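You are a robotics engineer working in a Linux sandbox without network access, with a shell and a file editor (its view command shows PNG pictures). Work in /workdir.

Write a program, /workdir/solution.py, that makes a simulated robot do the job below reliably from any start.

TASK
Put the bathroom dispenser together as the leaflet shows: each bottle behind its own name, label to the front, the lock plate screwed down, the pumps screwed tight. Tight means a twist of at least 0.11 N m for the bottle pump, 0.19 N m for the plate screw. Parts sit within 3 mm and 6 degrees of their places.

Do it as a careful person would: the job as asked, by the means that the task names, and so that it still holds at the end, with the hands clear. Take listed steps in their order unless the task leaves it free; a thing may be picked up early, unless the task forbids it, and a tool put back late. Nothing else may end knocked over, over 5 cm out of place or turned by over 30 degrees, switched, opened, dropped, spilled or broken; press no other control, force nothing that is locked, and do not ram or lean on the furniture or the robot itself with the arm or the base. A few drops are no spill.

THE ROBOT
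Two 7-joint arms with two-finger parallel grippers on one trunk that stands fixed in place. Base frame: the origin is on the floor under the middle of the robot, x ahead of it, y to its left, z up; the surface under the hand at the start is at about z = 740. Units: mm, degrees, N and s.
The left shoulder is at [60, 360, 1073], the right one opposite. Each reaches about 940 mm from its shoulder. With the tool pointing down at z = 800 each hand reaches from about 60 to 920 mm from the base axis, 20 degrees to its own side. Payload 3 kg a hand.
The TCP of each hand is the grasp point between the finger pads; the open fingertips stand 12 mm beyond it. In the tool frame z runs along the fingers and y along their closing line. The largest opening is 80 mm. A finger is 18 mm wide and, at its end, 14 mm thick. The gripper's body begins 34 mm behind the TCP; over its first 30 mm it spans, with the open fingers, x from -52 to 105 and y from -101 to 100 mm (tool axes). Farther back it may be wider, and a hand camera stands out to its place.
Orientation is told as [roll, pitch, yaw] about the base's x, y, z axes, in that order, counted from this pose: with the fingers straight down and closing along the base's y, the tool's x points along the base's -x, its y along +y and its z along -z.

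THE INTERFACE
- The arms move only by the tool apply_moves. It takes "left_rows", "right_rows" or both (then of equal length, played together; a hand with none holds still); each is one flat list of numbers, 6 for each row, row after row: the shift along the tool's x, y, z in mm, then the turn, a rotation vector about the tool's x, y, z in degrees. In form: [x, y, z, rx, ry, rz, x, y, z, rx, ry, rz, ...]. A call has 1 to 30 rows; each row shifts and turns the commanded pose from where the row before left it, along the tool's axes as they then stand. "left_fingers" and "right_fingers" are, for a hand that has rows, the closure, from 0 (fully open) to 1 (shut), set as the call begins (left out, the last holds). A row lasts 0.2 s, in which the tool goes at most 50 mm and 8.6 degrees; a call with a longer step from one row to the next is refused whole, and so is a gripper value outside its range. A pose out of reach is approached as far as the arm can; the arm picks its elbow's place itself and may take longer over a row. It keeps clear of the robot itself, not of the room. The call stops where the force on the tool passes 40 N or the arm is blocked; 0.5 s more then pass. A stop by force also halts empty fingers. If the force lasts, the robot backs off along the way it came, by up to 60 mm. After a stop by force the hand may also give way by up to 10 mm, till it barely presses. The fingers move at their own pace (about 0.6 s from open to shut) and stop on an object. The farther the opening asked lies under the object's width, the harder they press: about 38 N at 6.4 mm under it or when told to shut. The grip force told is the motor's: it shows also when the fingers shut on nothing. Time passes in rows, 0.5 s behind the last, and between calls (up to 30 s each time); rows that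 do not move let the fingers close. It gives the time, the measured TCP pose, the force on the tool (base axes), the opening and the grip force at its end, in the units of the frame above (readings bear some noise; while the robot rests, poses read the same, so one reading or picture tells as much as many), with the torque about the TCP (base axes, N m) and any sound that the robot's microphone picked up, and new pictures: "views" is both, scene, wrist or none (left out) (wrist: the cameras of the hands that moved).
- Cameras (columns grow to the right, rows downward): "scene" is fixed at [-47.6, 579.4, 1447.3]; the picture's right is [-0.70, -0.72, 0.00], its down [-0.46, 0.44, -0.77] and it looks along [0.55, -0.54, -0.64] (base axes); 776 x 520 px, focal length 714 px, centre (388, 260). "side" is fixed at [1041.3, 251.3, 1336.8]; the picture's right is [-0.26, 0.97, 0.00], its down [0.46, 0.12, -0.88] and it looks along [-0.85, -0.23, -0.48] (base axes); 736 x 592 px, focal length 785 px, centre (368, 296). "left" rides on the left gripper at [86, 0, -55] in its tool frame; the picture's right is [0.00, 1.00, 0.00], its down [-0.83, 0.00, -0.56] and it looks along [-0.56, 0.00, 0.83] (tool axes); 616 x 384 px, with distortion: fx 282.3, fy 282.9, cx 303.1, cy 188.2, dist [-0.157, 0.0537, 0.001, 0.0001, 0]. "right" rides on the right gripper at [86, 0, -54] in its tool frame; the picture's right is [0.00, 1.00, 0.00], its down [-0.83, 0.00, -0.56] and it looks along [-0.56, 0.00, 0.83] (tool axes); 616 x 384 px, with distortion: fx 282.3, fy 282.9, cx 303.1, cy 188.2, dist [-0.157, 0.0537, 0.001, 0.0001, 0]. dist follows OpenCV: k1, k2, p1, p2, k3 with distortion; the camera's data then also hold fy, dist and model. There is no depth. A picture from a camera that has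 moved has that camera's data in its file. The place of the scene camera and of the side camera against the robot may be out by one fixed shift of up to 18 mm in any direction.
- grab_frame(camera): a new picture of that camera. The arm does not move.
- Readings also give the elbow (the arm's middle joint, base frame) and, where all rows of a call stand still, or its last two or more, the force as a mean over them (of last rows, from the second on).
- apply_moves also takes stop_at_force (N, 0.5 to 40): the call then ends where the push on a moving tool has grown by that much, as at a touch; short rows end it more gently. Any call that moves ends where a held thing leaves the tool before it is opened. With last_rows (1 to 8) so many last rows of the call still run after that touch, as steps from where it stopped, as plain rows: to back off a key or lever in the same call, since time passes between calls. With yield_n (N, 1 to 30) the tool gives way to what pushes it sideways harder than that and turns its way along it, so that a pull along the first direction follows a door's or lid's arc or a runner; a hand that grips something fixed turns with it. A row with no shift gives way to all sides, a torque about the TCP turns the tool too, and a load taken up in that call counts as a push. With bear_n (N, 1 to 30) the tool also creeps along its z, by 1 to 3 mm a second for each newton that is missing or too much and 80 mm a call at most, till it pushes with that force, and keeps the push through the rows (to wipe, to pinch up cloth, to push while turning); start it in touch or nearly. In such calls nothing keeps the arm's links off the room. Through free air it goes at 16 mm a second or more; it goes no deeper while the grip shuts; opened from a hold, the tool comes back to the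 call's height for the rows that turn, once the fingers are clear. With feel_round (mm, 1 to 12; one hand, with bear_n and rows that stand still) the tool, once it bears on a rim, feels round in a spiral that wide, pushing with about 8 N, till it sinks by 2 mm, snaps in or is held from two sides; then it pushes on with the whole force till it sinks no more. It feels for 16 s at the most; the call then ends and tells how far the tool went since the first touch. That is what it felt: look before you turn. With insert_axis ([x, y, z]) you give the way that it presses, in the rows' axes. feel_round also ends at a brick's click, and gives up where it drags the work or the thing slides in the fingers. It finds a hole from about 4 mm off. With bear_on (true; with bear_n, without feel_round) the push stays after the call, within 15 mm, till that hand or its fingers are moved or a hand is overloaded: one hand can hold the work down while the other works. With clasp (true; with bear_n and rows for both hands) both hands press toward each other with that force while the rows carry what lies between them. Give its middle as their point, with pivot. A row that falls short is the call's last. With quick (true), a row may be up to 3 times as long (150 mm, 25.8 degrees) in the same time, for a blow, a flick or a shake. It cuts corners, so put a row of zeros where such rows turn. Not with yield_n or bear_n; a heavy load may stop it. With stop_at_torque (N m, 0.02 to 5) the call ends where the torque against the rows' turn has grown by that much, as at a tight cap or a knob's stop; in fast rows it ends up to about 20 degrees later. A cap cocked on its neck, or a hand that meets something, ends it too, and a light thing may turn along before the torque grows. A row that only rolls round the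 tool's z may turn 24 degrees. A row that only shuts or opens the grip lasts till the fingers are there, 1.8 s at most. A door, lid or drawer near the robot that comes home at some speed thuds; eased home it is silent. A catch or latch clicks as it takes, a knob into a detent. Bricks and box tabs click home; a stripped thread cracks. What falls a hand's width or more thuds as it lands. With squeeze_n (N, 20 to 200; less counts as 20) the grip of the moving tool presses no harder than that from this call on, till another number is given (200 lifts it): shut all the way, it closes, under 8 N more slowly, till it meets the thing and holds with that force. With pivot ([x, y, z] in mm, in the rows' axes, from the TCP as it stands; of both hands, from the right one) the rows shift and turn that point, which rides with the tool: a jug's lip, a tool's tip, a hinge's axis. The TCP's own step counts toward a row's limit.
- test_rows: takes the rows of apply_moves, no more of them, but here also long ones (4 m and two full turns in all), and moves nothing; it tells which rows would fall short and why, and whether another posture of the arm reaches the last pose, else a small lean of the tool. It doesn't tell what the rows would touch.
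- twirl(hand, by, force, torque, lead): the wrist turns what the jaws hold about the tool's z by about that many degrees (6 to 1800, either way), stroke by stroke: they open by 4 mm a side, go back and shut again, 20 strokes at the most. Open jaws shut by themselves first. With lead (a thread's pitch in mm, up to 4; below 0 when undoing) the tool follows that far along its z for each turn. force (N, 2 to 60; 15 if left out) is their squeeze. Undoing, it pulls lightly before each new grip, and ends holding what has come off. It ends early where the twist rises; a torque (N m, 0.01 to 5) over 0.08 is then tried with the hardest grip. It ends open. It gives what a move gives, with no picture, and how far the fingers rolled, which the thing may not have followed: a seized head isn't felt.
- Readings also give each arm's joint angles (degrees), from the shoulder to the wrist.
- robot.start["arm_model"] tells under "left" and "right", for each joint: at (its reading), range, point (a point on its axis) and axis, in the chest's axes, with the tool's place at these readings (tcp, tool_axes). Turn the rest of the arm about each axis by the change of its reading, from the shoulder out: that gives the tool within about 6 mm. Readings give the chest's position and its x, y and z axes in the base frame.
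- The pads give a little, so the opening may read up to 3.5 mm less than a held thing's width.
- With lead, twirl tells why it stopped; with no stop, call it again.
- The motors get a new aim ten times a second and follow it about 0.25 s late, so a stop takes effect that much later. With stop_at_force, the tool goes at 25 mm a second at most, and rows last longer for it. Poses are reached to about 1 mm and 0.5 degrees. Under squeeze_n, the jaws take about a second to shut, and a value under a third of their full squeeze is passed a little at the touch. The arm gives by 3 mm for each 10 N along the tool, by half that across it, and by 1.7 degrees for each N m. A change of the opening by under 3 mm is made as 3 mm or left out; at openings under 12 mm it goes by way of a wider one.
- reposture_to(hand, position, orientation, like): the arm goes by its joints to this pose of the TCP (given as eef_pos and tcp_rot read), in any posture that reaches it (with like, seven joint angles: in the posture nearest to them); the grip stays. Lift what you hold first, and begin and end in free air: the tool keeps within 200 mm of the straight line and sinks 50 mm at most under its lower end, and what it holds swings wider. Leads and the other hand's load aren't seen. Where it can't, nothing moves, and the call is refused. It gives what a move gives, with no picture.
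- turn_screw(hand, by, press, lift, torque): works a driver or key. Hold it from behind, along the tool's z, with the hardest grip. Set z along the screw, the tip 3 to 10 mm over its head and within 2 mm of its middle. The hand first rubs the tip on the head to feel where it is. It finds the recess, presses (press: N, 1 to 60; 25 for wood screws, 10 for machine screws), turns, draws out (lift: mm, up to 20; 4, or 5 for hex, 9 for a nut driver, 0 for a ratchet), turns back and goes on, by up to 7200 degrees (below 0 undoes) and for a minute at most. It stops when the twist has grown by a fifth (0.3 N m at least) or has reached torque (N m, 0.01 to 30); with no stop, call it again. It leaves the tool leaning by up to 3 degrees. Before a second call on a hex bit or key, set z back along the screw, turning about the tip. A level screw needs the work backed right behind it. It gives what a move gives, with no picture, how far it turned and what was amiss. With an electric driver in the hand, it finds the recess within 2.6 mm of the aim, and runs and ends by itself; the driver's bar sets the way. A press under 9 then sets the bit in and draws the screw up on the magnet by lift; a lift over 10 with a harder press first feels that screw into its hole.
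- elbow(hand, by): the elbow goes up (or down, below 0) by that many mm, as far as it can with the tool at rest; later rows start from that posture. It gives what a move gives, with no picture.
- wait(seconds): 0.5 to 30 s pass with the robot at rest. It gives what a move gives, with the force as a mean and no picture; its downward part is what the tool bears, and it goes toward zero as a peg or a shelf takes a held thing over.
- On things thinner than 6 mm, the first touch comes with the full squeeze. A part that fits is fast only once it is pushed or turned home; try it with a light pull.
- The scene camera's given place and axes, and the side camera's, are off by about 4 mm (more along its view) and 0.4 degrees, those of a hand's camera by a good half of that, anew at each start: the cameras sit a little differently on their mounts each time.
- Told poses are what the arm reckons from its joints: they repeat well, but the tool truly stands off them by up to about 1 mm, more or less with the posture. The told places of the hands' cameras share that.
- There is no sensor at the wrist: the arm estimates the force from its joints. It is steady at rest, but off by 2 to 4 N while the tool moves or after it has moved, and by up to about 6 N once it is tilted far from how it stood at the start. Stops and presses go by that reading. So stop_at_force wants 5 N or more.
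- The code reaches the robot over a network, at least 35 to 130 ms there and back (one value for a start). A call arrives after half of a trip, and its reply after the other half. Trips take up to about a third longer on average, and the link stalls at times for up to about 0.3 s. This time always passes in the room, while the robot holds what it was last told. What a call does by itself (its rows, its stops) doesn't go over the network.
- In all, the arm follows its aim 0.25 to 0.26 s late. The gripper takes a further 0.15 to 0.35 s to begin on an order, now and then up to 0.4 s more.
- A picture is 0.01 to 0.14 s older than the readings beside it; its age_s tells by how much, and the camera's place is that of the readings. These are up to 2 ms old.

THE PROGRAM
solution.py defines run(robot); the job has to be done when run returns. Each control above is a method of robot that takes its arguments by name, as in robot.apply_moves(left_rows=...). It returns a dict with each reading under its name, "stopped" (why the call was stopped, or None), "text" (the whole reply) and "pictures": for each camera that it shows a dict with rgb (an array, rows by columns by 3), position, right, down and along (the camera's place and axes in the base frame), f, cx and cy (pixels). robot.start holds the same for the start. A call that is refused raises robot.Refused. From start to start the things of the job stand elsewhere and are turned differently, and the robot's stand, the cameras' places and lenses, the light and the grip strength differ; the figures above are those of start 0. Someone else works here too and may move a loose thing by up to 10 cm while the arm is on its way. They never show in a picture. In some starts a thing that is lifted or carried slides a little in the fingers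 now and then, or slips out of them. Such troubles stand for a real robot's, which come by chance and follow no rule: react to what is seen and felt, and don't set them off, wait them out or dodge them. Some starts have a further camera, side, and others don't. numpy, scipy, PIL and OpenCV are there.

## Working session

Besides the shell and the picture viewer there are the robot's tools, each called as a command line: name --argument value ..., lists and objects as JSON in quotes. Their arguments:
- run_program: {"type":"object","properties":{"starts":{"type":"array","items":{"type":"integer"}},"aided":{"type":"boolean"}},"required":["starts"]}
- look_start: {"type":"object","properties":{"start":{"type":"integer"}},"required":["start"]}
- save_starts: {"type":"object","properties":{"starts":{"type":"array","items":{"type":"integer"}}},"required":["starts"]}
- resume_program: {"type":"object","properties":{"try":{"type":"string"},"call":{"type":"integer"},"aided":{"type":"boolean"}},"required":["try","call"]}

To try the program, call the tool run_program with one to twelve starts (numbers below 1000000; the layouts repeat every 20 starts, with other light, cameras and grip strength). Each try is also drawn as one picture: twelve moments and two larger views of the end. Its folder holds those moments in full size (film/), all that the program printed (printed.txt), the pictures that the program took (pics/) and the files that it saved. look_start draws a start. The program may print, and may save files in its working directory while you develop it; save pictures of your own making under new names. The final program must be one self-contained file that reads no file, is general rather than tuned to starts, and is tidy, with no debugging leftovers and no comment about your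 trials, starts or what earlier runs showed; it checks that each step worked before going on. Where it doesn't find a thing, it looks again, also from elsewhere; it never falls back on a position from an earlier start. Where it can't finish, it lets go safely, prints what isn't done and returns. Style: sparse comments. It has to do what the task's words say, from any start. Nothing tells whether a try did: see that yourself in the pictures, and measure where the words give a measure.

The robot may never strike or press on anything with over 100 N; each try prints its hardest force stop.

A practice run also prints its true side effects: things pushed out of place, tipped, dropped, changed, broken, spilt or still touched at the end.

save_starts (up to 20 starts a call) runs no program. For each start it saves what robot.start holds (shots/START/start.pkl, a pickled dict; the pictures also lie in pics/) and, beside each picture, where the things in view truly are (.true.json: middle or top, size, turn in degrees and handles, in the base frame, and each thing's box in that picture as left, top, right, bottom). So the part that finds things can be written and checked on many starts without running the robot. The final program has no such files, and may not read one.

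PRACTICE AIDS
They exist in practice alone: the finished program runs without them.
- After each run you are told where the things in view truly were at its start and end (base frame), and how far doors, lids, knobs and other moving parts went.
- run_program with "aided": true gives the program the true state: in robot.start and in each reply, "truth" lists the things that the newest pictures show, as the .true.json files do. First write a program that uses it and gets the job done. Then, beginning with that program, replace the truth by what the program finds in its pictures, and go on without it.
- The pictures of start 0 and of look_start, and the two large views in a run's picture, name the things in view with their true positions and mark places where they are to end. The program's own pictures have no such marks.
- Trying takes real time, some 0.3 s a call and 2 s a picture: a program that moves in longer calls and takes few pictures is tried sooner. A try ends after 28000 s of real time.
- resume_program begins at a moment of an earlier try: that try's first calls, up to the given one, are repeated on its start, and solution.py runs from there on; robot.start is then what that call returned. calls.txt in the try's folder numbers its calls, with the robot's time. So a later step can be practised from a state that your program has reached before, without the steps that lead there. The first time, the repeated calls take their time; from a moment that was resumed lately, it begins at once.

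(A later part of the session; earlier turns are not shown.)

```bash
cd /workdir; ls dev dev/src; wc -l dev/src/*.py; cat dev/mk.sh dev/res.sh dev/e14.py dev/src/dbg.py
```

```text
dev:
base0.py
base1.py
e1.py
e10.py
e11.py
e12.py
e13.py
e14.py
e15.py
e16.py
e17.py
e18.py
e19.py
e2.py
e20.py
e3.py
e4.py
e5.py
e6.py
e7.py
e8.py
e9.py
ed.py
k1.py
kin.py
lab.py
mk.sh
mock.py
mont.py
pumps.pkl
res.sh
show.py
src
src_old
src_v2
src_v3
src_v4
t1.py
t10.py
t11.py
t12.py
t13.py
t14.py
t15.py
t16.py
t2.py
t3.py
t4.py
t5.py
t6.py
t7.py
t8.py
t9.py
tune.py
vt.py

dev/src:
a_head.py
b_arm.py
c_shapes.py
d_vision.py
dbg.py
e_hands.py
f_finder.py
g_job.py
  101 dev/src/a_head.py
  192 dev/src/b_arm.py
  295 dev/src/c_shapes.py
  277 dev/src/d_vision.py
   98 dev/src/dbg.py
  324 dev/src/e_hands.py
  201 dev/src/f_finder.py
  519 dev/src/g_job.py
 2007 total
#!/bin/bash
# builds solution.py: sources, then the given extra files
cd /workdir; cat dev/src/[a-z]_*.py "$@" > solution.py; python3 -m py_compile solution.py && wc -l solution.py
#!/bin/bash
# res.sh RUN CALL [extra.py]: builds solution.py to resume from a checkpoint
cd /workdir; echo "STATE = '$(base64 -w0 runs/$1/state$(printf %03d $2).pkl)'" > /tmp/state.py; dev/mk.sh dev/src/dbg.py /tmp/state.py ${3:-dev/e14.py}
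def run(robot):
    job = make_job(robot)
    try:
        job.assemble()
    except Exception:
        log(traceback.format_exc()); _print(traceback.format_exc()[-200:])
    left = [name for name, _ in job.pending()]
    if left: print("Not done:", left[0], len(left))


import pickle, builtins, time as _time, os, traceback
np.set_printoptions(suppress=True, precision=1, linewidth=220)
_print = builtins.print
DBG = dict(link=None, truth={}, n=0, job=None, quiet=0)
def log(*a):
    with open("log.txt", "a") as f: _print("%4.0f" % DBG["t"] if "t" in DBG else "", *a, file=f)
def print(*a):
    log("PRINT", *a); _print(*a)
_call = Link.call
def _logged(self, control, **a):
    DBG["link"] = self; DBG["calls"] = DBG.get("calls", 0) + 1
    r = _call(self, control, **a); DBG["t"] = r["time"]
    for l in r["text"].split("\n"):
        if l and not l.startswith(("time", "left_", "right_", "chest", "left joints", "right joints", "stops so far")) and "picture" not in l: log("   >>", l[:130])
    if r.get("pictures") and r.get("truth"): DBG["truth"] = r["truth"]
    return r
Link.call = _logged
TNAME = {"board": "board", "holder": "holder", "lock plate": "lock plate", "screwdriver": "driver", "screw": "plate screw", "pump": "pump"}
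def vs_truth(t):
    key = TNAME.get(t.name, t.name.split()[0])
    c = t.middle if t.name != "board" else t.p
    T = [q for q in DBG["truth"] if key in q["name"]]
    if not T: return ""
    q = min(T, key=lambda q: norm(vec(*q["centre"]) - c)); e = c - q["centre"]
    if t.name == "board": e[2] = 0
    return "| err %5.1f %5.1f %5.1f tyaw %d tilt %d" % (*e, wrap(q["yaw"] + 90), q["tilt"])
def tilt_of(t): return np.degrees(np.arccos(np.clip(t.R[2, 2], -1, 1)))
_fit = fit
def fit(thing, views, *a, **k):
    p0, R0 = thing.pose
    m = _fit(thing, views, *a, **k)
    if not thing.name: return m
    log("  fit %-10s m%.2f v%s" % (thing.name[:10], m, ",".join(str(getattr(v, "n", "?")) for v in views)), thing.p, "yaw %.1f tilt %.1f" % (heading(thing.R[:, 2]) if thing.lies else thing.yaw, tilt_of(thing)), "d", thing.p - p0, "%.1f" % norm(rotvec_of(thing.R @ R0.T)), "HELD" if thing.held else "", vs_truth(thing))
    with open("fits.pkl", "ab") as f: pickle.dump(dict(views=[v.n for v in views], name=thing.name, before=(p0, R0), after=thing.pose, match=m, held=thing.carrier.name if thing.held else None, error=views[0].lens.error, t=DBG.get("t"),
        others=[(o.name, o.pose) for o in DBG["job"].scene.resting(thing)], truth=DBG["truth"]), f)
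    return m
_view = Hand.view
def _v(self):
    v = _view(self); DBG["n"] += 1; v.n = DBG["n"]; pic = dict(self.link.now["pictures"][self.name])
    cv2.imwrite("v%03d.png" % v.n, pic.pop("rgb")[:, :, ::-1])
    pickle.dump(dict(pic=pic, arm=self.name, tool=self.pose, width=self.width, mount=self.lens.mount, wood=self.lens.wood, error=self.lens.error, truth=self.link.now.get("truth"), other=(self.other.pose, self.other.width),
        loads=[(h.load.name, h.load.pose) for h in (self, self.other) if h.load]), open("v%03d.pkl" % v.n, "wb"))
    log(" view", v.n, self.name, self.pose[0], self.read("tcp_rot"), "q", np.round(self.read("joint angles")).astype(int), "elb", np.round(self.read("elbow")).astype(int))
    return v
Hand.view = _v
def st(arm, tag=""):
    log(tag, arm.name[0], arm.pose[0], arm.read("tcp_rot"), "F", arm.read("wrist_force"), "Tz", arm.read("torque")[2], "w", arm.width)
def traced(cls, *names, state=False):
    for name in names:
        def wrap_(f, name=name):
            def g(self, *a, **k):
                if not state: log("#", name, *[getattr(x, "name", "") for x in a], "call", DBG.get("calls"))
                r = f(self, *a, **k)
                if state: st(self, "  %s -> %s" % (name, np.round(r, 1) if isinstance(r, float) else r))
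                return r
            return g
        if hasattr(cls, name): setattr(cls, name, wrap_(getattr(cls, name)))
_init = Finder.__init__
def _i(self, link):
    DBG["job"] = self; _init(self, link)
Finder.__init__ = _i
_faces = Finder.faces
def _f(self, b, views):
    r = _faces(self, b, views); log("  faces", b.name, "yaw %.0f" % b.yaw, {k: round(v, 2) for k, v in r.items()}, vs_truth(b)); return r
Finder.faces = _f
traced(Finder, "survey", "calibrate", "find", "spot", "read_label", "read_tags")
traced(Hand, "pick", "hover", "withdraw")
traced(Hand, "close_on", "lower", state=True)
traced(Arm, "sink", "settle", state=True)
traced(Mover, "hand_over", "set_down", "fetch")
traced(Job, "seat_bottle", "lay_plate", "take_plate", "take_driver", "return_driver", "start_screw", "tighten_screw", "set_pump", "tighten_pump")
_plan = Mover.plan
def _p(self, thing, *a, **k):
    t0 = _time.process_time(); r = _plan(self, thing, *a, **k)
    log("  plan", thing.name, r and ("%.2f" % r.cost, r.hand.name, r.choice, "yaw %.0f" % swing_twist(compose(thing.pose, self.scene.grasps(thing)[r.choice].pose)[1])[1]), "%.1fs" % (_time.process_time() - t0)); return r
Mover.plan = _p

import io, base64
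def _shared():
    d = {k: v for k, v in globals().items() if isinstance(v, (type, Model)) and getattr(v, "__module__", None) == Job.__module__ or isinstance(v, Model)}
    d.update({"B" + k: v for k, v in BOTTLES.items()}); return d
def checkpoint(job, name):
    log("=====", name, "call", DBG.get("calls"))
    ids = {id(v): k for k, v in _shared().items()}; link = job.left.link; ids[id(link.robot)] = "robot"; ids[id(link.now)] = "now"
    class P(pickle.Pickler):
        def persistent_id(self, o): return ids.get(id(o))
    with open("state%03d.pkl" % DBG.get("calls", 0), "wb") as f: P(f).dump((job, DBG["n"], DBG.get("calls", 0)))
def restore(robot, blob):
    d = dict(_shared(), robot=robot, now=robot.start)
    class U(pickle.Unpickler):
        def persistent_load(self, k): return d[k]
    job, DBG["n"], DBG["calls"] = U(io.BytesIO(base64.b64decode(blob))).load(); DBG["job"] = job
    return job
STATE = None
def make_job(robot):
    return restore(robot, STATE) if STATE else Job(Link(robot))
```

```bash
cd /workdir; cat dev/src/g_job.py
```

```text
# ---------------------------------------------------------------- moving things

APPROACH = 130.0
Plan = namedtuple("Plan", "cost hand choice")


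def room_between(given, taken):
    """The gap between two hands while a thing passes from one grasp to the other."""
    shapes = [Thing(gripper(round(opening)), backed(given.pose, back))
              for opening, back in ((given.width, 0), (given.opening, 0), (given.opening, 40))]
    obstacles = Obstacles(shapes, -np.inf)
    return min(obstacles.clearance(gripper(taken.opening), backed(taken.pose, back)) for back in (0, 30, 60))


class Mover(Finder):
    """Chooses hands and grasps, and takes things up. A purpose tells what it costs to go on with a hand and a grasp."""

    def to_seats(self, thing, seats, only=None):
        obstacles = self.scene.obstacles(thing)

        def purpose(hand, grasp):
            if only not in (None, hand):
                return np.inf
            return hand.ease([compose(seat.pose, grasp.pose) for seat in seats], [grasp] * len(seats), obstacles).min()

        return purpose

    def to_hands(self, thing, wanted):
        def purpose(hand, grasp):
            gap = max((room_between(grasp, end) for end in wanted.get(hand.other, ())), default=0)
            return 3 * ramp(-gap, -12, -4) if gap > 4 else np.inf

        return purpose

    def plan(self, thing, purpose, start=None):
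        """The easiest hand and grasp for a purpose, or None."""
        obstacles, grasps, best = self.scene.obstacles(thing), self.scene.grasps(thing), Plan(np.inf, None, None)
        for hand in self.hands:
            if not hand.load:
                costs = hand.ease([compose(start or thing.pose, grasp.pose) for grasp in grasps], grasps, obstacles)
                costs += [grasp.cost for grasp in grasps]
                for choice in np.argsort(costs):
                    if costs[choice] < best.cost:
                        best = min(best, Plan(costs[choice] + purpose(hand, grasps[choice]), hand, choice), key=lambda plan: plan.cost)
        return best if best.hand else None

    def take(self, thing, plan):
        if not plan:
            raise Trouble(f"no hand can get at the {thing.name}")
        plan.hand.other.park()
        plan.hand.pick(thing, plan.choice)
        return plan.hand

    def free_spots(self, thing):
        """Groups of seats on open parts of the board where a thing can rest as it does now, the nearest first."""
        obstacles = self.scene.obstacles(thing)
        height = thing.p[2] if thing.lies else self.scene.floor - thing.model.corners[:, 2].min()
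        spots = [self.board.at(*at) for at in lattice(np.linspace(-90, 90, 4), np.arange(-270, 271, 60), 0)]
        for spot in [thing.p] + sorted(spots, key=lambda spot: norm(spot - thing.p)):
            seats = [Thing(thing.model, (at_height(spot, height), spin(Z * yaw) @ thing.R)) for yaw in range(0, 360, 45)]
            seats = [seat for seat in seats if np.all(np.abs(carry(inverse(self.board.pose), seat.corners)[:, :2]) < (135, 335))
                     and obstacles.clearance(thing.model, raised(seat.pose, 10)) > 8]
            if seats:
                yield seats

    def set_down(self, hand, seats):
        hand.put_in(hand.easiest(seats), 15, 4)

    def fetch(self, thing, purpose):
        """Takes a thing up for a purpose, first moving it to a better place if need be."""
        self.find(thing)
        plan = self.plan(thing, purpose)
        if not plan and self.plan(thing, lambda hand, grasp: 0):
            for stops in self.free_spots(thing):
                stops = [stop for stop in stops if self.plan(thing, purpose, stop.pose)]
                first = stops and self.plan(thing, self.to_seats(thing, stops))
                if first:
                    self.set_down(self.take(thing, first), stops)
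                    self.find(thing)
                    plan = self.plan(thing, purpose)
                    break
        return self.take(thing, plan)

    def meetings(self, thing, grips):
        """Poses of a thing in mid-air for two hands at these poses in its frame, the easiest first."""
        axes = [grips[hand][1][:, 2] for hand in self.hands]
        middle = np.mean([grips[hand][0] for hand in self.hands], axis=0)
        level = Rotation.align_vectors([(0, 1, -1), (0, -1, -1)], axes)[0].as_matrix()
        poses = []
        for x, y, yaw, lean in itertools.product((380, 430, 480), (-60, 0, 60), (0, 25, -25), (0, 15, -15)):
            R = spin(Z * yaw) @ spin(X * lean) @ level
            pose = vec(x, y, 0) - R @ middle, R
            parts = [Thing(thing.model, pose)] + [Thing(gripper(80), compose(pose, grips[hand])) for hand in self.hands]
            poses.append((pose[0] + Z * (self.scene.ceiling + 10 - min(part.corners[:, 2].min() for part in parts)), R))
        rooms = [hand.room([backed(compose(pose, grips[hand]), back) for pose in poses])
                 for hand in self.hands for back in (0, APPROACH)]
        leaflet = Obstacles([self.scene.leaflet], self.scene.floor)
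        for room, pose in sorted(zip(np.min(rooms, axis=0), poses), key=lambda pair: -pair[0]):
            if room > 5 and all(leaflet.clearance(gripper(80), compose(pose, grip)) > 20 for grip in grips.values()):
                yield room, pose

    def hand_over(self, thing, grasps):
        """Passes a held thing to the other hand, which takes it by one of the grasps."""
        giver, taker = thing.carrier, thing.carrier.other
        held = inverse(thing.local)
        options = []
        for grasp in grasps:
            gap = room_between(giver.grasp._replace(pose=held), grasp)
            for room, pose in itertools.islice(self.meetings(thing, {giver: held, taker: grasp.pose}), int(gap > 3)):
                options.append((min(room, 25) + min(gap, 15) - 5 * grasp.cost, grasp, pose))
        if not options:
            raise Trouble(f"the {thing.name} can't be passed to the {taker.name} hand")
        _, grasp, pose = max(options, key=lambda option: option[0])

        def before(back):
            return backed(compose(thing.pose, grasp.pose), back)

        taker.park()
        giver.reach(giver.holding_at(pose))
        taker.reach(before(APPROACH), grasp.opening)
        for back in (60, 0):
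            taker.check(thing)
            if taker.sink(before(back)):
                raise Trouble(f"the fingers met something on their way to the {thing.name}")
        taker.close_on(thing, grasp)
        giver.load = None
        giver.grip(giver.grasp.opening)
        giver.go(backed(giver.aim, APPROACH), step=20.0)
        giver.park()
        taker.feel_load()

    def take_upright(self, thing, seat):
        """Gets a thing into a hand that can stand it on a seat. One that lies goes by way of the other hand."""
        purpose = self.to_seats(thing, [seat])
        fitting = {hand: [grasp for grasp in thing.model.grasps[:6] if np.isfinite(purpose(hand, grasp))] for hand in self.hands}
        if not thing.held:
            self.fetch(thing, self.to_hands(thing, fitting) if thing.lies else purpose)
        if thing.crosswise:
            self.hand_over(thing, fitting[thing.carrier.other])
        return thing.carrier


# ---------------------------------------------------------------- the job

TRIES = 6
STROKE = 186.5
SCREW_TWIST, PUMP_TWIST = 0.28, 0.17


def turn_since(before, after):
    """How far the tool has turned clockwise, seen from above."""
    return wrap(swing_twist(before)[1] - swing_twist(after)[1] - 90) + 90


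def seat_over(points, z):
    """The pose whose y axis runs from the last point to the first."""
    return upright(at_height(np.mean(points, axis=0), z), heading(points[0] - points[-1]) - 90)


class Job(Mover):

    def __init__(self, link):
        super().__init__(link)
        self.done = set()
        self.screw_in, self.pump_on, self.to_turn = {}, {}, {}
        self.driver_home, self.driver_side = None, None

    def seat_bottle(self, bottle):
        seat = self.holder.seat(0, self.pocket[bottle], POCKET_FLOOR)
        if not bottle.held:
            self.find(bottle)
            if not bottle.lies:
                self.read_label(bottle)
        hand = self.take_upright(bottle, seat)
        hand.other.park()
        if not self.confirm(self.holder, hand):
            self.find(self.holder)
        hand.put_in(seat, POCKET_RIM - POCKET_FLOOR + 10)
        view = self.look_at_side(bottle, 0)
        if not self.scene.shows(bottle, [view]):
            raise Trouble(f"the {bottle.name} does not stand in its pocket")
        bottle.pose = seat.pose
        if self.faces(bottle, [view]).get(0, 1) < PRINTED / 2:
            self.labelled.discard(bottle)
            raise Trouble(f"the {bottle.name} does not show its label")
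        self.done.add(bottle)

    def plate_seats(self):
        return [self.holder.seat(0, 0, POST_HEIGHT, yaw=yaw) for yaw in (0, 180)]

    def take_plate(self):
        self.fetch(self.plate, self.to_seats(self.plate, self.plate_seats(), self.right))

    def measure_tops(self):
        """Locates the holder by its posts. Returns the middles of the necks, in the holder's frame."""
        def tops():
            return ([self.holder.at(0, y, POST_HEIGHT) for y in POSTS],
                    [self.holder.at(0, y, POCKET_FLOOR + BOTTLE_HEIGHT) for y in POCKETS])

        self.find(self.holder)
        hand = self.plate.carrier.other
        hand.other.park()
        view = hand.look_at(np.vstack(tops()), self.holder, distances=(200, 240))
        hand.check(self.holder, view)
        self.holder.pose = seat_over([centre_of(POST_TOP, top, view, "post") for top in tops()[0]], self.holder.p[2])
        return carry(inverse(self.holder.pose), [centre_of(MOUTH, top, view, "neck") for top in tops()[1]])

    def lay_plate(self):
        hand, necks = self.plate.carrier, self.measure_tops()
        log("  necks", *necks)
        seat = hand.easiest(self.plate_seats())
        over_necks = Thing(None, compose(seat_over(necks, POST_HEIGHT), (0 * Z, seat.local[1])), carrier=self.holder)
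        height = necks[0][2] - POST_HEIGHT
        hand.hover(over_necks, height + 6)
        for _ in range(3):
            view = hand.view()
            hand.check(self.plate, view)
            view.moving.clear()
            guess = min(carry(self.holder.pose, necks), key=lambda neck: norm(neck - view.eye[0]))
            error = centre_of(MOUTH, guess, view, "neck") - guess
            self.holder.pose = self.holder.p + error, self.holder.R
            hand.settle(raised(hand.holding_at(over_necks.pose), height + 6), self.plate.local[0])
            if norm(error) < 1.5:
                break
        hand.lower_in(raised(over_necks.pose, height - 10))
        hand.lower_in(seat.pose, 7)
        hand.leave(self.holder)
        hand.withdraw(hand.grasp.opening)
        self.plate.pose = seat.pose
        if not self.confirm(self.plate):
            raise Trouble("the lock plate does not lie on its posts")
        self.done.add(self.plate)

    def spare(self, things, used, place):
        """The handiest of the things that are not used up."""
        def handiness(thing):
            plan = thing.found and not thing.held and self.plan(thing, lambda hand, grasp: 0)
            away = norm((thing.p - place)[:2])
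            return not thing.held, not thing.found, away > 10, not plan, thing.lies, away + 50 * (plan.cost if plan else 0)

        return min((thing for thing in things if thing not in used.values()), key=handiness)

    def set_screw(self, screw, y):
        """Stands a screw in a post. Returns the hand, which still holds it."""
        seats = [self.plate.seat(0, y, PLATE_THICKNESS + SCREW_LOOSE, yaw=yaw) for yaw in range(0, 360, 30)]
        hand = screw.carrier if screw.held else self.fetch(screw, self.to_seats(screw, seats))
        seat, height = hand.easiest(seats), SCREW_LENGTH - SCREW_LOOSE + 5
        hand.hover(seat, height)
        for _ in range(3):
            view = hand.view()
            hand.check(screw, view)
            guess = self.plate.at(0, y, PLATE_THICKNESS)
            error = centre_of(HOLE, guess, view, "screw hole") - guess
            self.plate.pose = self.plate.p + error, self.plate.R
            hand.settle(raised(hand.holding_at(seat.pose), height), screw.local[0], 0.3)
            if norm(error) < 1:
                break
        hand.lower_in(seat.pose, 1.3)
        return hand

    def start_screw(self, y):
        """Runs a screw down with the fingers. One that lies is first stood up in the post that a level hand gets at."""
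        screw = self.spare(self.screws, self.screw_in, self.plate.at(0, y, 0))
        if not screw.held:
            self.find(screw)
        upending = screw.crosswise if screw.held else screw.lies
        hand = self.set_screw(screw, max(POSTS) if upending else y)
        hand.leave(self.plate)
        if not upending:
            hand.press(4); st(hand, "pressed")
            for _ in range(3):
                hand.twirl(760, SCREW_PITCH); st(hand, "twirled")
            hand.go(backed(hand.aim, 10), step=8.0)
            hand.grip(0)
            head = self.plate.at(0, y, PLATE_THICKNESS + SCREW_HEAD)
            hand.sink((head + Z * (FINGERTIP - 2), hand.aim[1]), 6, 2.0)
            proud = hand.press(4) - FINGERTIP - head[2]; log("proud", proud)
            screw.pose = upright(head)
            if proud > 3.5:
                raise Trouble("the screw does not go down")
            self.screw_in[y] = screw
        hand.withdraw(hand.grasp.opening)

    def stroke_start(self, hand, screw):
        """The yaw from which the wrist can turn a whole stroke clockwise."""
        return hand.yaw_for(screw.p, hand.WRIST_MID) + STROKE / 2

    def driving_room(self, hand, screw):
        start = self.stroke_start(hand, screw)
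        return hand.room([(screw.p + Z * 220, pointing(start - turn)) for turn in np.linspace(0, STROKE, 4)]).min()

    def take_driver(self, screw):
        """Brings the screwdriver end-on into a hand that can turn the screw."""
        rooms = {hand: min(self.driving_room(hand, screw) for screw in self.screws if screw not in self.done) for hand in self.hands}
        users = [hand for hand in self.hands if rooms[hand] > 10] or [max(self.hands, key=lambda h: self.driving_room(h, screw))]
        log("rooms", list(rooms.values()))
        if self.driver.held and (self.driver.carrier.other if self.driver.crosswise else self.driver.carrier) not in users:
            self.return_driver()
        if not self.driver.held:
            self.find(self.driver)
            self.driver_home = self.driver_home or Thing(None, self.driver.pose)
            self.driver_side = self.fetch(self.driver, self.to_hands(self.driver, dict.fromkeys(users, DRIVER.grasps))).grasp
        if self.driver.crosswise:
            self.hand_over(self.driver, DRIVER.grasps)
        return self.driver.carrier

    def return_driver(self):
        if not self.driver.held:
            self.fetch(self.driver, self.to_seats(self.driver, [self.driver_home]))
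        if not self.driver.crosswise:
            self.hand_over(self.driver, [self.driver_side])
        self.driver.carrier.put_in(self.driver_home, 15, 4)
        if not self.confirm(self.driver):
            raise Trouble("the screwdriver does not lie where it was put")
        self.driver_home = None

    @property
    def tip(self):
        """The tip of the held screwdriver, in the tool's frame."""
        return carry(self.driver.local, DRIVER_TIP)

    def shift_tip(self, tip):
        """Swings and slides the screwdriver in the fingers so that its tip is here."""
        R = spin(swing_between(self.driver.local[1][:, 2], unit(tip))) @ self.driver.local[1]
        self.driver.local = tip - R @ DRIVER_TIP, R

    def aim_bit(self, hand, screw):
        """Locates the bit and the screw's head in one picture."""
        view = hand.view()
        hand.check(self.plate, view)
        view.moving.clear()
        bit = Thing(BIT, (self.driver.at(*DRIVER_TIP), self.driver.R), "bit")
        if fit(bit, [view], (), vec(4, 2, 0, 0, 0, 0), hand.pose[1]) < GOOD_MATCH:
            raise Trouble("the screwdriver's bit is not where it was")
        self.shift_tip(carry(inverse(hand.pose), bit.p))
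        if fit(screw, [view], [self.plate], vec(2, 2, 0, 0, 0, 0), reaches=(3, 2, 2)) < GOOD_MATCH:
            raise Trouble("the screw's head does not show")

    def gauge_bit(self, hand):
        """Touches the plate with the bit, which tells how far along the camera's ray it is."""
        hand.press(4, 5)
        eye, tip = hand.lens.mount[0], self.tip
        deeper = self.driver.at(*DRIVER_TIP)[2] - self.plate.at(0, 0, PLATE_THICKNESS)[2]
        if abs(deeper) > 8:
            raise Trouble("the screwdriver's bit does not reach the plate where it should")
        self.shift_tip(tip + (tip - eye) * deeper / (tip - eye)[2])

    def stroke(self, hand):
        """Turns the screwdriver as far as the wrist goes. Returns whether the screw holds against it."""
        def turn(rows, step, rest=0, **options):
            return hand.play([[0, 0, 0, *unit(self.tip) * step]] * rows + [STILL] * rest, pivot=self.tip, bear_n=9, **options)

        start = hand.pose[1]
        for _ in range(3):
            left = STROKE - turn_since(start, hand.pose[1])
            stopped = left > 12 and turn(int(left / 6.2), 6.2, stop_at_torque=0.35); self.say("turn %s left %.0f" % (bool(stopped), left))
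            if not stopped:
                break
            twists = [0]
            while len(twists) < 6:
                turn(1, 3, 2); self.say("step")
                twists.append(hand.read("torque")[2])
                if np.mean(twists[-2:]) > SCREW_TWIST:
                    return True
        return False

    def say(self, tag):
        hand = self.driver.carrier; screw = min(self.screws, key=lambda s: norm(s.p - hand.pose[0]))
        log("@", tag, self.driver.at(*DRIVER_TIP) - screw.p, "tip", self.tip, "Tz", hand.read("torque")[2], "F", hand.read("wrist_force"), vs_truth(screw))

    def tighten_screw(self, y):
        screw = self.screw_in[y]
        hand = self.take_driver(screw)
        start = pointing(self.stroke_start(hand, screw))
        beside = 11 * start[:, 1] * np.sign(start[:, 1] @ (self.plate.p - screw.p))
        screw.pose = self.plate.seat(0, y, PLATE_THICKNESS + SCREW_HEAD).pose

        def over(offset):
            R = spin(swing_between(start @ unit(self.tip), -Z)) @ start
            return screw.p + offset - R @ self.tip, R

        hand.other.park()
        hand.reach(over(beside + Z * 14))
        hand.check(self.driver)
        self.aim_bit(hand, screw)
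        hand.settle(over(beside + Z * 2), self.tip)
        self.gauge_bit(hand); self.say("plate")
        for shift in (0, 0, 0.7, -0.7, 0, 0):
            hand.go(over(beside + Z * 5))
            self.aim_bit(hand, screw)
            hand.settle(over(shift * start[:, 0] + Z * 3), self.tip, 0.25); self.say("over")
            hand.press(9, 5); self.say("down")
            tight = self.stroke(hand)
            hand.play([[*unit(self.tip) * -11, 0, 0, 0], STILL]); self.say("lift")
            if tight:
                self.done.add(screw)
                return hand.go(hand.above(hand.aim))
        raise Trouble("the screw does not get tight")

    def set_pump(self, bottle):
        """Stands a pump in a bottle. It will be tight after whole turns, so its nozzle has to point to the front now."""
        seat = bottle.seat(0, 0, BOTTLE_HEIGHT + PUMP_LOOSE, yaw=wrap(self.holder.yaw - bottle.yaw))
        pump = self.spare(self.pumps, self.pump_on, bottle.p)
        if not pump.held:
            self.find(pump)
            if not pump.lies:
                self.read_nozzle(pump)
        for _ in range(3):
            self.take_upright(pump, seat).put_in(seat, PUMP_TUBE - PUMP_LOOSE + 10, 3)
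            pump.pose = upright(at_height(pump.p, seat.p[2]), pump.yaw)
            self.read_nozzle(pump)
            if abs(wrap(pump.yaw - self.holder.yaw)) < 3.5:
                break
        self.pump_on[bottle], self.to_turn[pump] = pump, 360 * PUMP_TURNS

    def turn_pump(self, hand, pump):
        """One stroke on the collar. At the thread's end it goes on a little, and returns the twist felt there."""
        angle, last = np.clip(self.to_turn[pump], 20, 180), self.to_turn[pump] < 190
        start = min((pointing(pump.yaw + half) for half in (0, 180)),
                    key=lambda R: abs(hand.wrist_angle(pump.p, R) - hand.side * angle / 2 - hand.WRIST_MID))
        over = pump.p + Z * 50, start
        if norm(hand.aim[0] - over[0]) > 10:
            hand.reach(over, 50)
        hand.go(over)
        hand.check(pump)
        hand.settle((pump.p + Z * 50, start))
        if hand.sink((pump.p, start), step=8.0):
            raise Trouble("the fingers met something on their way to the pump")
        if hand.grip(0, PUMP.squeeze) < 28:
            raise Trouble("the pump was not gripped well")
        top, twists = hand.press(4, 2), [0]
        hand.roll(angle, 20, bear_n=4, stop_at_torque=0.8)
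        for _ in range(4 * last):
            hand.play([[0, 0, 0, 0, 0, 4], STILL], bear_n=4)
            twists.append(hand.read("torque")[2])
        sunk, turned = top - hand.pose[0][2], turn_since(start, hand.pose[1]); log("@ stroke", sunk, turned, twists)
        self.to_turn[pump] -= turned
        pump.pose = pump.p - Z * PUMP_PITCH * turned / 360, spin(Z * -turned) @ pump.R
        hand.grip(50)
        hand.go((pump.p + Z * 50, hand.aim[1]), step=20.0)
        if turned > 150 and sunk < 0.2 * PUMP_PITCH:
            self.to_turn[pump] += turned
            raise Trouble("the pump does not go down its thread")
        return np.mean(twists[-3:])

    def tighten_pump(self, bottle):
        """It is tight when the wrist feels the twist and the nozzle stays behind the fingers."""
        pump = self.pump_on[bottle]
        hand = min(self.hands, key=lambda hand: norm(bottle.p - hand.shoulder) + 0.3 * norm(bottle.p - hand.aim[0]))
        hand.other.park()
        for _ in range(12):
            twist = self.turn_pump(hand, pump)
            if self.to_turn[pump] < 0:
                lag = self.read_nozzle(pump); log("@ lag", lag, twist, vs_truth(pump))
                if lag > 7 and twist > PUMP_TWIST:
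                    return self.done.add(pump)
        raise Trouble("the pump does not get tight")

    def pending(self):
        """The steps that are still to do, in their order. The plate is taken before the middle bottle hems it in."""
        if not self.pocket:
            yield "find the parts", self.survey
        first, middle, last = sorted(self.bottles, key=lambda bottle: self.pocket.get(bottle, 0))
        for bottle in (first, last, middle):
            if bottle is middle and self.plate not in self.done and not self.plate.held:
                yield "take the lock plate", self.take_plate
            if bottle not in self.done:
                yield f"seat the {bottle.name}", partial(self.seat_bottle, bottle)
        if self.plate not in self.done:
            yield "lay the lock plate", self.lay_plate
        for side, y in zip(("right", "left"), sorted(POSTS)):
            if y not in self.screw_in:
                yield f"put in the {side} screw", partial(self.start_screw, y)
        for side, y in zip(("right", "left"), sorted(POSTS)):
            if self.screw_in.get(y) not in self.done:
                yield f"tighten the {side} screw", partial(self.tighten_screw, y)
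        if self.driver_home:
            yield "put the screwdriver back", self.return_driver
        for bottle in (first, middle, last):
            if bottle not in self.pump_on:
                yield f"put a pump on the {bottle.name}", partial(self.set_pump, bottle)
            if self.pump_on.get(bottle) not in self.done:
                yield f"tighten the pump on the {bottle.name}", partial(self.tighten_pump, bottle)
        if self.board not in self.done:
            yield "clear the hands", self.clear

    def clear(self):
        for hand in self.hands:
            hand.park()
        self.done.add(self.board)

    def recover(self):
        """Brings both hands into free air, and takes stock of what they hold and of the holder."""
        for hand in sorted(self.hands, key=lambda hand: bool(hand.load)):
            hand.retreat()
        for hand in self.hands:
            if hand.load:
                hand.find_load()
        if self.pocket:
            self.find(self.holder)

    def assemble(self):
        tries, shaken = Counter(), False
        while True:
            name, step = next(self.pending(), (None, None))
            tries[name] += 1
            if not step or tries[name] > TRIES:
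                return
            checkpoint(self, name)
            try:
                if shaken:
                    self.recover()
                shaken = False
                step()
            except Trouble as trouble:
                print(f"Could not {name}: {trouble}.")
                shaken = True
```

```bash
cd /workdir; cat dev/src/a_head.py dev/src/b_arm.py
```

```text
"""Assembles the bathroom dispenser with two arms, guided by the hand cameras.

Lengths are in mm, angles in degrees. A pose is a pair (position, rotation matrix).
"""
import itertools
from collections import Counter, namedtuple
from functools import cached_property, lru_cache, partial

import cv2
import numpy as np
from scipy.spatial import ConvexHull
from scipy.spatial.transform import Rotation

X, Y, Z = np.eye(3)
DOWN = np.diag([-1.0, 1.0, -1.0])
STILL = [0.0] * 6


class Trouble(Exception):
    """A step did not go as planned."""


def vec(*values):
    return np.array(values, float)


def norm(v):
    return float(np.linalg.norm(v))


def unit(v):
    return v / np.linalg.norm(v, axis=-1, keepdims=True)


def wrap(angle, period=360.0):
    return (angle + period / 2) % period - period / 2


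def spin(rotvec):
    return Rotation.from_rotvec(rotvec, degrees=True).as_matrix()


def rotvec_of(R):
    return Rotation.from_matrix(R).as_rotvec(degrees=True)


def heading(v):
    return float(np.degrees(np.arctan2(v[1], v[0])))


def at_height(p, z):
    return vec(p[0], p[1], z)


def swing_between(a, b):
    """Rotation vector of the least turn that takes direction a to b."""
    axis = np.cross(a, b)
    return axis / max(norm(axis), 1e-9) * np.degrees(np.arctan2(norm(axis), a @ b))


def pointing(yaw, pitch=0.0):
    """Tool pointing down at this yaw, then tipped about its own closing line."""
    return spin(Z * yaw) @ spin(Y * pitch) @ DOWN


def swing_twist(R):
    swing = swing_between(-Z, R[:, 2])
    return swing, heading((spin(-swing) @ R @ DOWN)[:, 0])


def upright(p, yaw=0.0):
    return vec(*p), spin(Z * yaw)


def compose(a, b):
    return a[0] + a[1] @ b[0], a[1] @ b[1]


def inverse(a):
    return -a[1].T @ a[0], a[1].T


def carry(pose, points):
    return pose[0] + np.asarray(points) @ pose[1].T


def raised(pose, height):
    return pose[0] + Z * height, pose[1]


def backed(pose, distance):
    return pose[0] - pose[1][:, 2] * distance, pose[1]


def lattice(xs, ys, zs):
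    return np.array(list(itertools.product(*map(np.atleast_1d, (xs, ys, zs)))), float)


def ring(centre, radius, n=24):
    angle = np.arange(n) * 2 * np.pi / n
    return vec(*centre) + radius * np.column_stack([np.cos(angle), np.sin(angle), np.zeros(n)])


# ---------------------------------------------------------------- motion

class Chain:
    """Kinematics of one arm, for many poses at once."""
    STRETCHED = 30.0

    def __init__(self, model, chest):
        self.at = np.radians(model["at"])
        self.low, self.high = np.radians(model["range"]).T
        self.point = np.array(model["point"]) + chest
        self.axis = unit(np.array(model["axis"]))
        self.tcp = np.array(model["tcp"]) + chest
        self.tool = Rotation.from_matrix(np.array(model["tool_axes"]).T).as_matrix()

    def forward(self, q):
        R, t = np.tile(np.eye(3), (len(q), 1, 1)), np.zeros((len(q), 3))
        points, axes = [], []
        for j in range(7):
            points.append(R @ self.point[j] + t)
            axes.append(R @ self.axis[j])
            R = R @ Rotation.from_rotvec((q[:, j] - self.at[j])[:, None] * self.axis[j]).as_matrix()
            t = points[-1] - R @ self.point[j]
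        return R @ self.tcp + t, R @ self.tool, np.stack(points, 1), np.stack(axes, 1)

    def solve(self, p, R, seed, steps=30):
        """Joint angles near the seed, their least distance from a limit (-1 if none), the elbows."""
        q = np.radians(seed)
        for _ in range(steps):
            tip, tool, points, axes = self.forward(q)
            error = np.hstack([(p - tip) / 300, Rotation.from_matrix(R @ tool.transpose(0, 2, 1)).as_rotvec()])
            J = np.concatenate([np.cross(axes, tip[:, None] - points) / 300, axes], 2)
            step = (J @ np.linalg.solve(J.transpose(0, 2, 1) @ J + 1e-3 * np.eye(6), error[..., None]))[..., 0]
            step *= np.minimum(1, 0.5 / (np.abs(step).max(1, keepdims=True) + 1e-9))
            q = np.clip(q + step, self.low, self.high)
        room = np.degrees(np.minimum(q - self.low, self.high - q).min(1))
        room = np.minimum(room, np.degrees(q[:, 3]) - self.STRETCHED)
        return np.degrees(q), np.where(np.linalg.norm(error, axis=1) < 0.004, room, -1), points[:, 3]


class Arm:
    WRIST_MID = -45.0

    def __init__(self, link, name):
        self.link, self.name = link, name
        self.side = 1 if name == "left" else -1
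        self.chain = Chain(link.now["arm_model"][name], vec(*link.now["chest position"]))
        self.shoulder = self.chain.point[0]
        self.aim = self.pose
        self.aim_known = True

    def read(self, key):
        return self.link.now[f"{self.name}_{key}"]

    @property
    def pose(self):
        R = Rotation.from_euler("xyz", self.read("tcp_rot"), degrees=True).as_matrix() @ DOWN
        return vec(*self.read("eef_pos")), R

    @property
    def width(self):
        return self.read("width")

    def bearing(self, p, R):
        return heading(p - 207 * R[:, 2] - self.shoulder)

    def wrist_angle(self, p, R, near=WRIST_MID):
        """Rough angle of the last joint at this pose, with the elbow up."""
        return near + wrap(self.side * (swing_twist(R)[1] - self.bearing(p, R)) - near)

    def yaw_for(self, p, wrist):
        return heading(p - self.shoulder) + self.side * wrist

    def seed(self, p, R):
        return [-self.side * self.bearing(p, R), 5, 0, 115, 0, 60, self.wrist_angle(p, R)]

    def room(self, poses):
        """How far the joints stay from their limits at each pose; -1 if out of reach."""
        p, R = (np.array(v) for v in zip(*poses))
        return self.chain.solve(p, R, np.array([self.seed(*pose) for pose in poses]))[1]

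    def path(self, start, goal, wrist, step, turn):
        """Poses along a straight line, turning the way that the wrist has room for."""
        (p0, R0), (p1, R1) = start, goal
        (s0, t0), (s1, t1) = swing_twist(R0), swing_twist(R1)
        twist = wrap(t1 - t0)
        if abs(twist) > 25:
            change = self.wrist_angle(p1, R1) - self.wrist_angle(p0, R0, wrist)
            change = self.side * change + wrap(self.bearing(p1, R1) - self.bearing(p0, R0))
            twist = change + wrap(twist - change)
        n = max(1, int(np.ceil(max(norm(p1 - p0) / step, norm([twist, *(s1 - s0)]) / turn))))
        while True:
            poses = [(p0 + f * (p1 - p0), spin(s0 + f * (s1 - s0)) @ pointing(t0 + f * twist)) for f in np.arange(n + 1) / n]
            if max(norm(rotvec_of(a[1].T @ b[1])) for a, b in zip(poses, poses[1:])) <= turn + 0.01:
                return poses, wrist + self.side * twist
            n += 1

    def rows(self, goals, step=45.0, turn=8.4):
        rows, pose, wrist = [], self.aim, self.read("joint angles")[6]
        for goal in goals:
            poses, wrist = self.path(pose, goal, wrist, step, turn)
            if rows:
                rows.append(STILL)
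            rows += [[*(a[1].T @ (b[0] - a[0])), *rotvec_of(a[1].T @ b[1])] for a, b in zip(poses, poses[1:])]
            pose = goal
        return rows

    def play(self, rows, opening=None, **options):
        """Runs rows and keeps track of the commanded pose. Returns why they were stopped, or None."""
        if opening is not None:
            options[f"{self.name}_fingers"] = float(np.clip(1 - opening / 80, 0, 1))
        pivot = vec(*options.get("pivot", (0, 0, 0)))
        if "pivot" in options:
            options["pivot"] = pivot.tolist()
        for i in range(0, len(rows), 30):
            batch = rows[i:i + 30]
            reply = self.link.call("apply_moves", **{f"{self.name}_rows": [float(v) for r in batch for v in r]}, **options)
            p, R = self.aim
            for row in batch:
                turned = R @ spin(row[3:])
                p, R = p + R @ (vec(*row[:3]) + pivot) - turned @ pivot, turned
            self.aim = p, R
            short = "out of reach" in reply["text"]
            if reply["stopped"] or short or "bear_n" in options:
                self.aim, self.aim_known = self.pose, False
            if reply["stopped"] or short:
                return reply["stopped"] or "out of reach"
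        return None

    def go(self, *goals, step=45.0, turn=8.4, rest=0, **options):
        """Moves through free air."""
        why = self.play(self.rows(goals, step, turn) + [STILL] * rest, **options)
        if why:
            raise Trouble(f"the {self.name} arm was stopped: {why}")
        (p, R), (true_p, true_R) = self.aim, self.pose
        share = 0.3 if self.aim_known else 1.0
        self.aim = p + share * (true_p - p), R @ spin(share * rotvec_of(R.T @ true_R))
        self.aim_known = True

    def shift(self, by, **options):
        self.go((self.aim[0] + by, self.aim[1]), **options)

    def settle(self, pose, local=(0, 0, 0), tolerance=0.45):
        """Repeats the move to a pose till this point of the tool is where it should be."""
        for _ in range(4):
            self.go(pose, step=10.0)
            error = carry(pose, local) - carry(self.pose, local)
            if norm(error[:2]) < tolerance and abs(error[2]) < 2 * tolerance:
                break

    def sink(self, pose, force=10.0, step=5.0):
        """Moves gently to a pose. Returns whether it touched something on the way."""
        return bool(self.play(self.rows([pose], step, 2.0), stop_at_force=force))

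    def grip(self, opening, squeeze=None):
        self.play([STILL], opening, **({"squeeze_n": squeeze} if squeeze else {}))
        return self.width

    def roll(self, angle, step=23.0, **options):
        n = int(np.ceil(abs(angle) / step))
        return self.play([[0, 0, 0, 0, 0, angle / n]] * n, **options)

    def press(self, force, rows=3):
        """Bears on what is under the tool. Returns the height at which it rests."""
        self.play([STILL] * rows, bear_n=force)
        return self.pose[0][2]

    def twirl(self, angle, pitch):
        self.link.call("twirl", hand=self.name, by=angle, force=20, lead=pitch)
        self.aim, self.aim_known = self.pose, False

    def unwind(self, p, R):
        """Goes to a pose in free air with the elbow up."""
        q, room, _ = self.chain.solve(p[None], R[None], np.array([self.seed(p, R)]))
        angles = Rotation.from_matrix(R @ DOWN).as_euler("xyz", degrees=True)
        self.link.call("reposture_to", hand=self.name, position=p.tolist(), orientation=angles.tolist(), like=q[0].tolist())
        self.aim, self.aim_known = self.pose, False


class Link:
    """The robot's controls, and the latest readings."""

    def __init__(self, robot):
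        self.robot, self.now = robot, robot.start

    def call(self, control, **arguments):
        try:
            self.now = getattr(self.robot, control)(**arguments)
        except self.robot.Refused as refusal:
            raise Trouble(f"{control} was refused: {refusal}")
        return self.now
```

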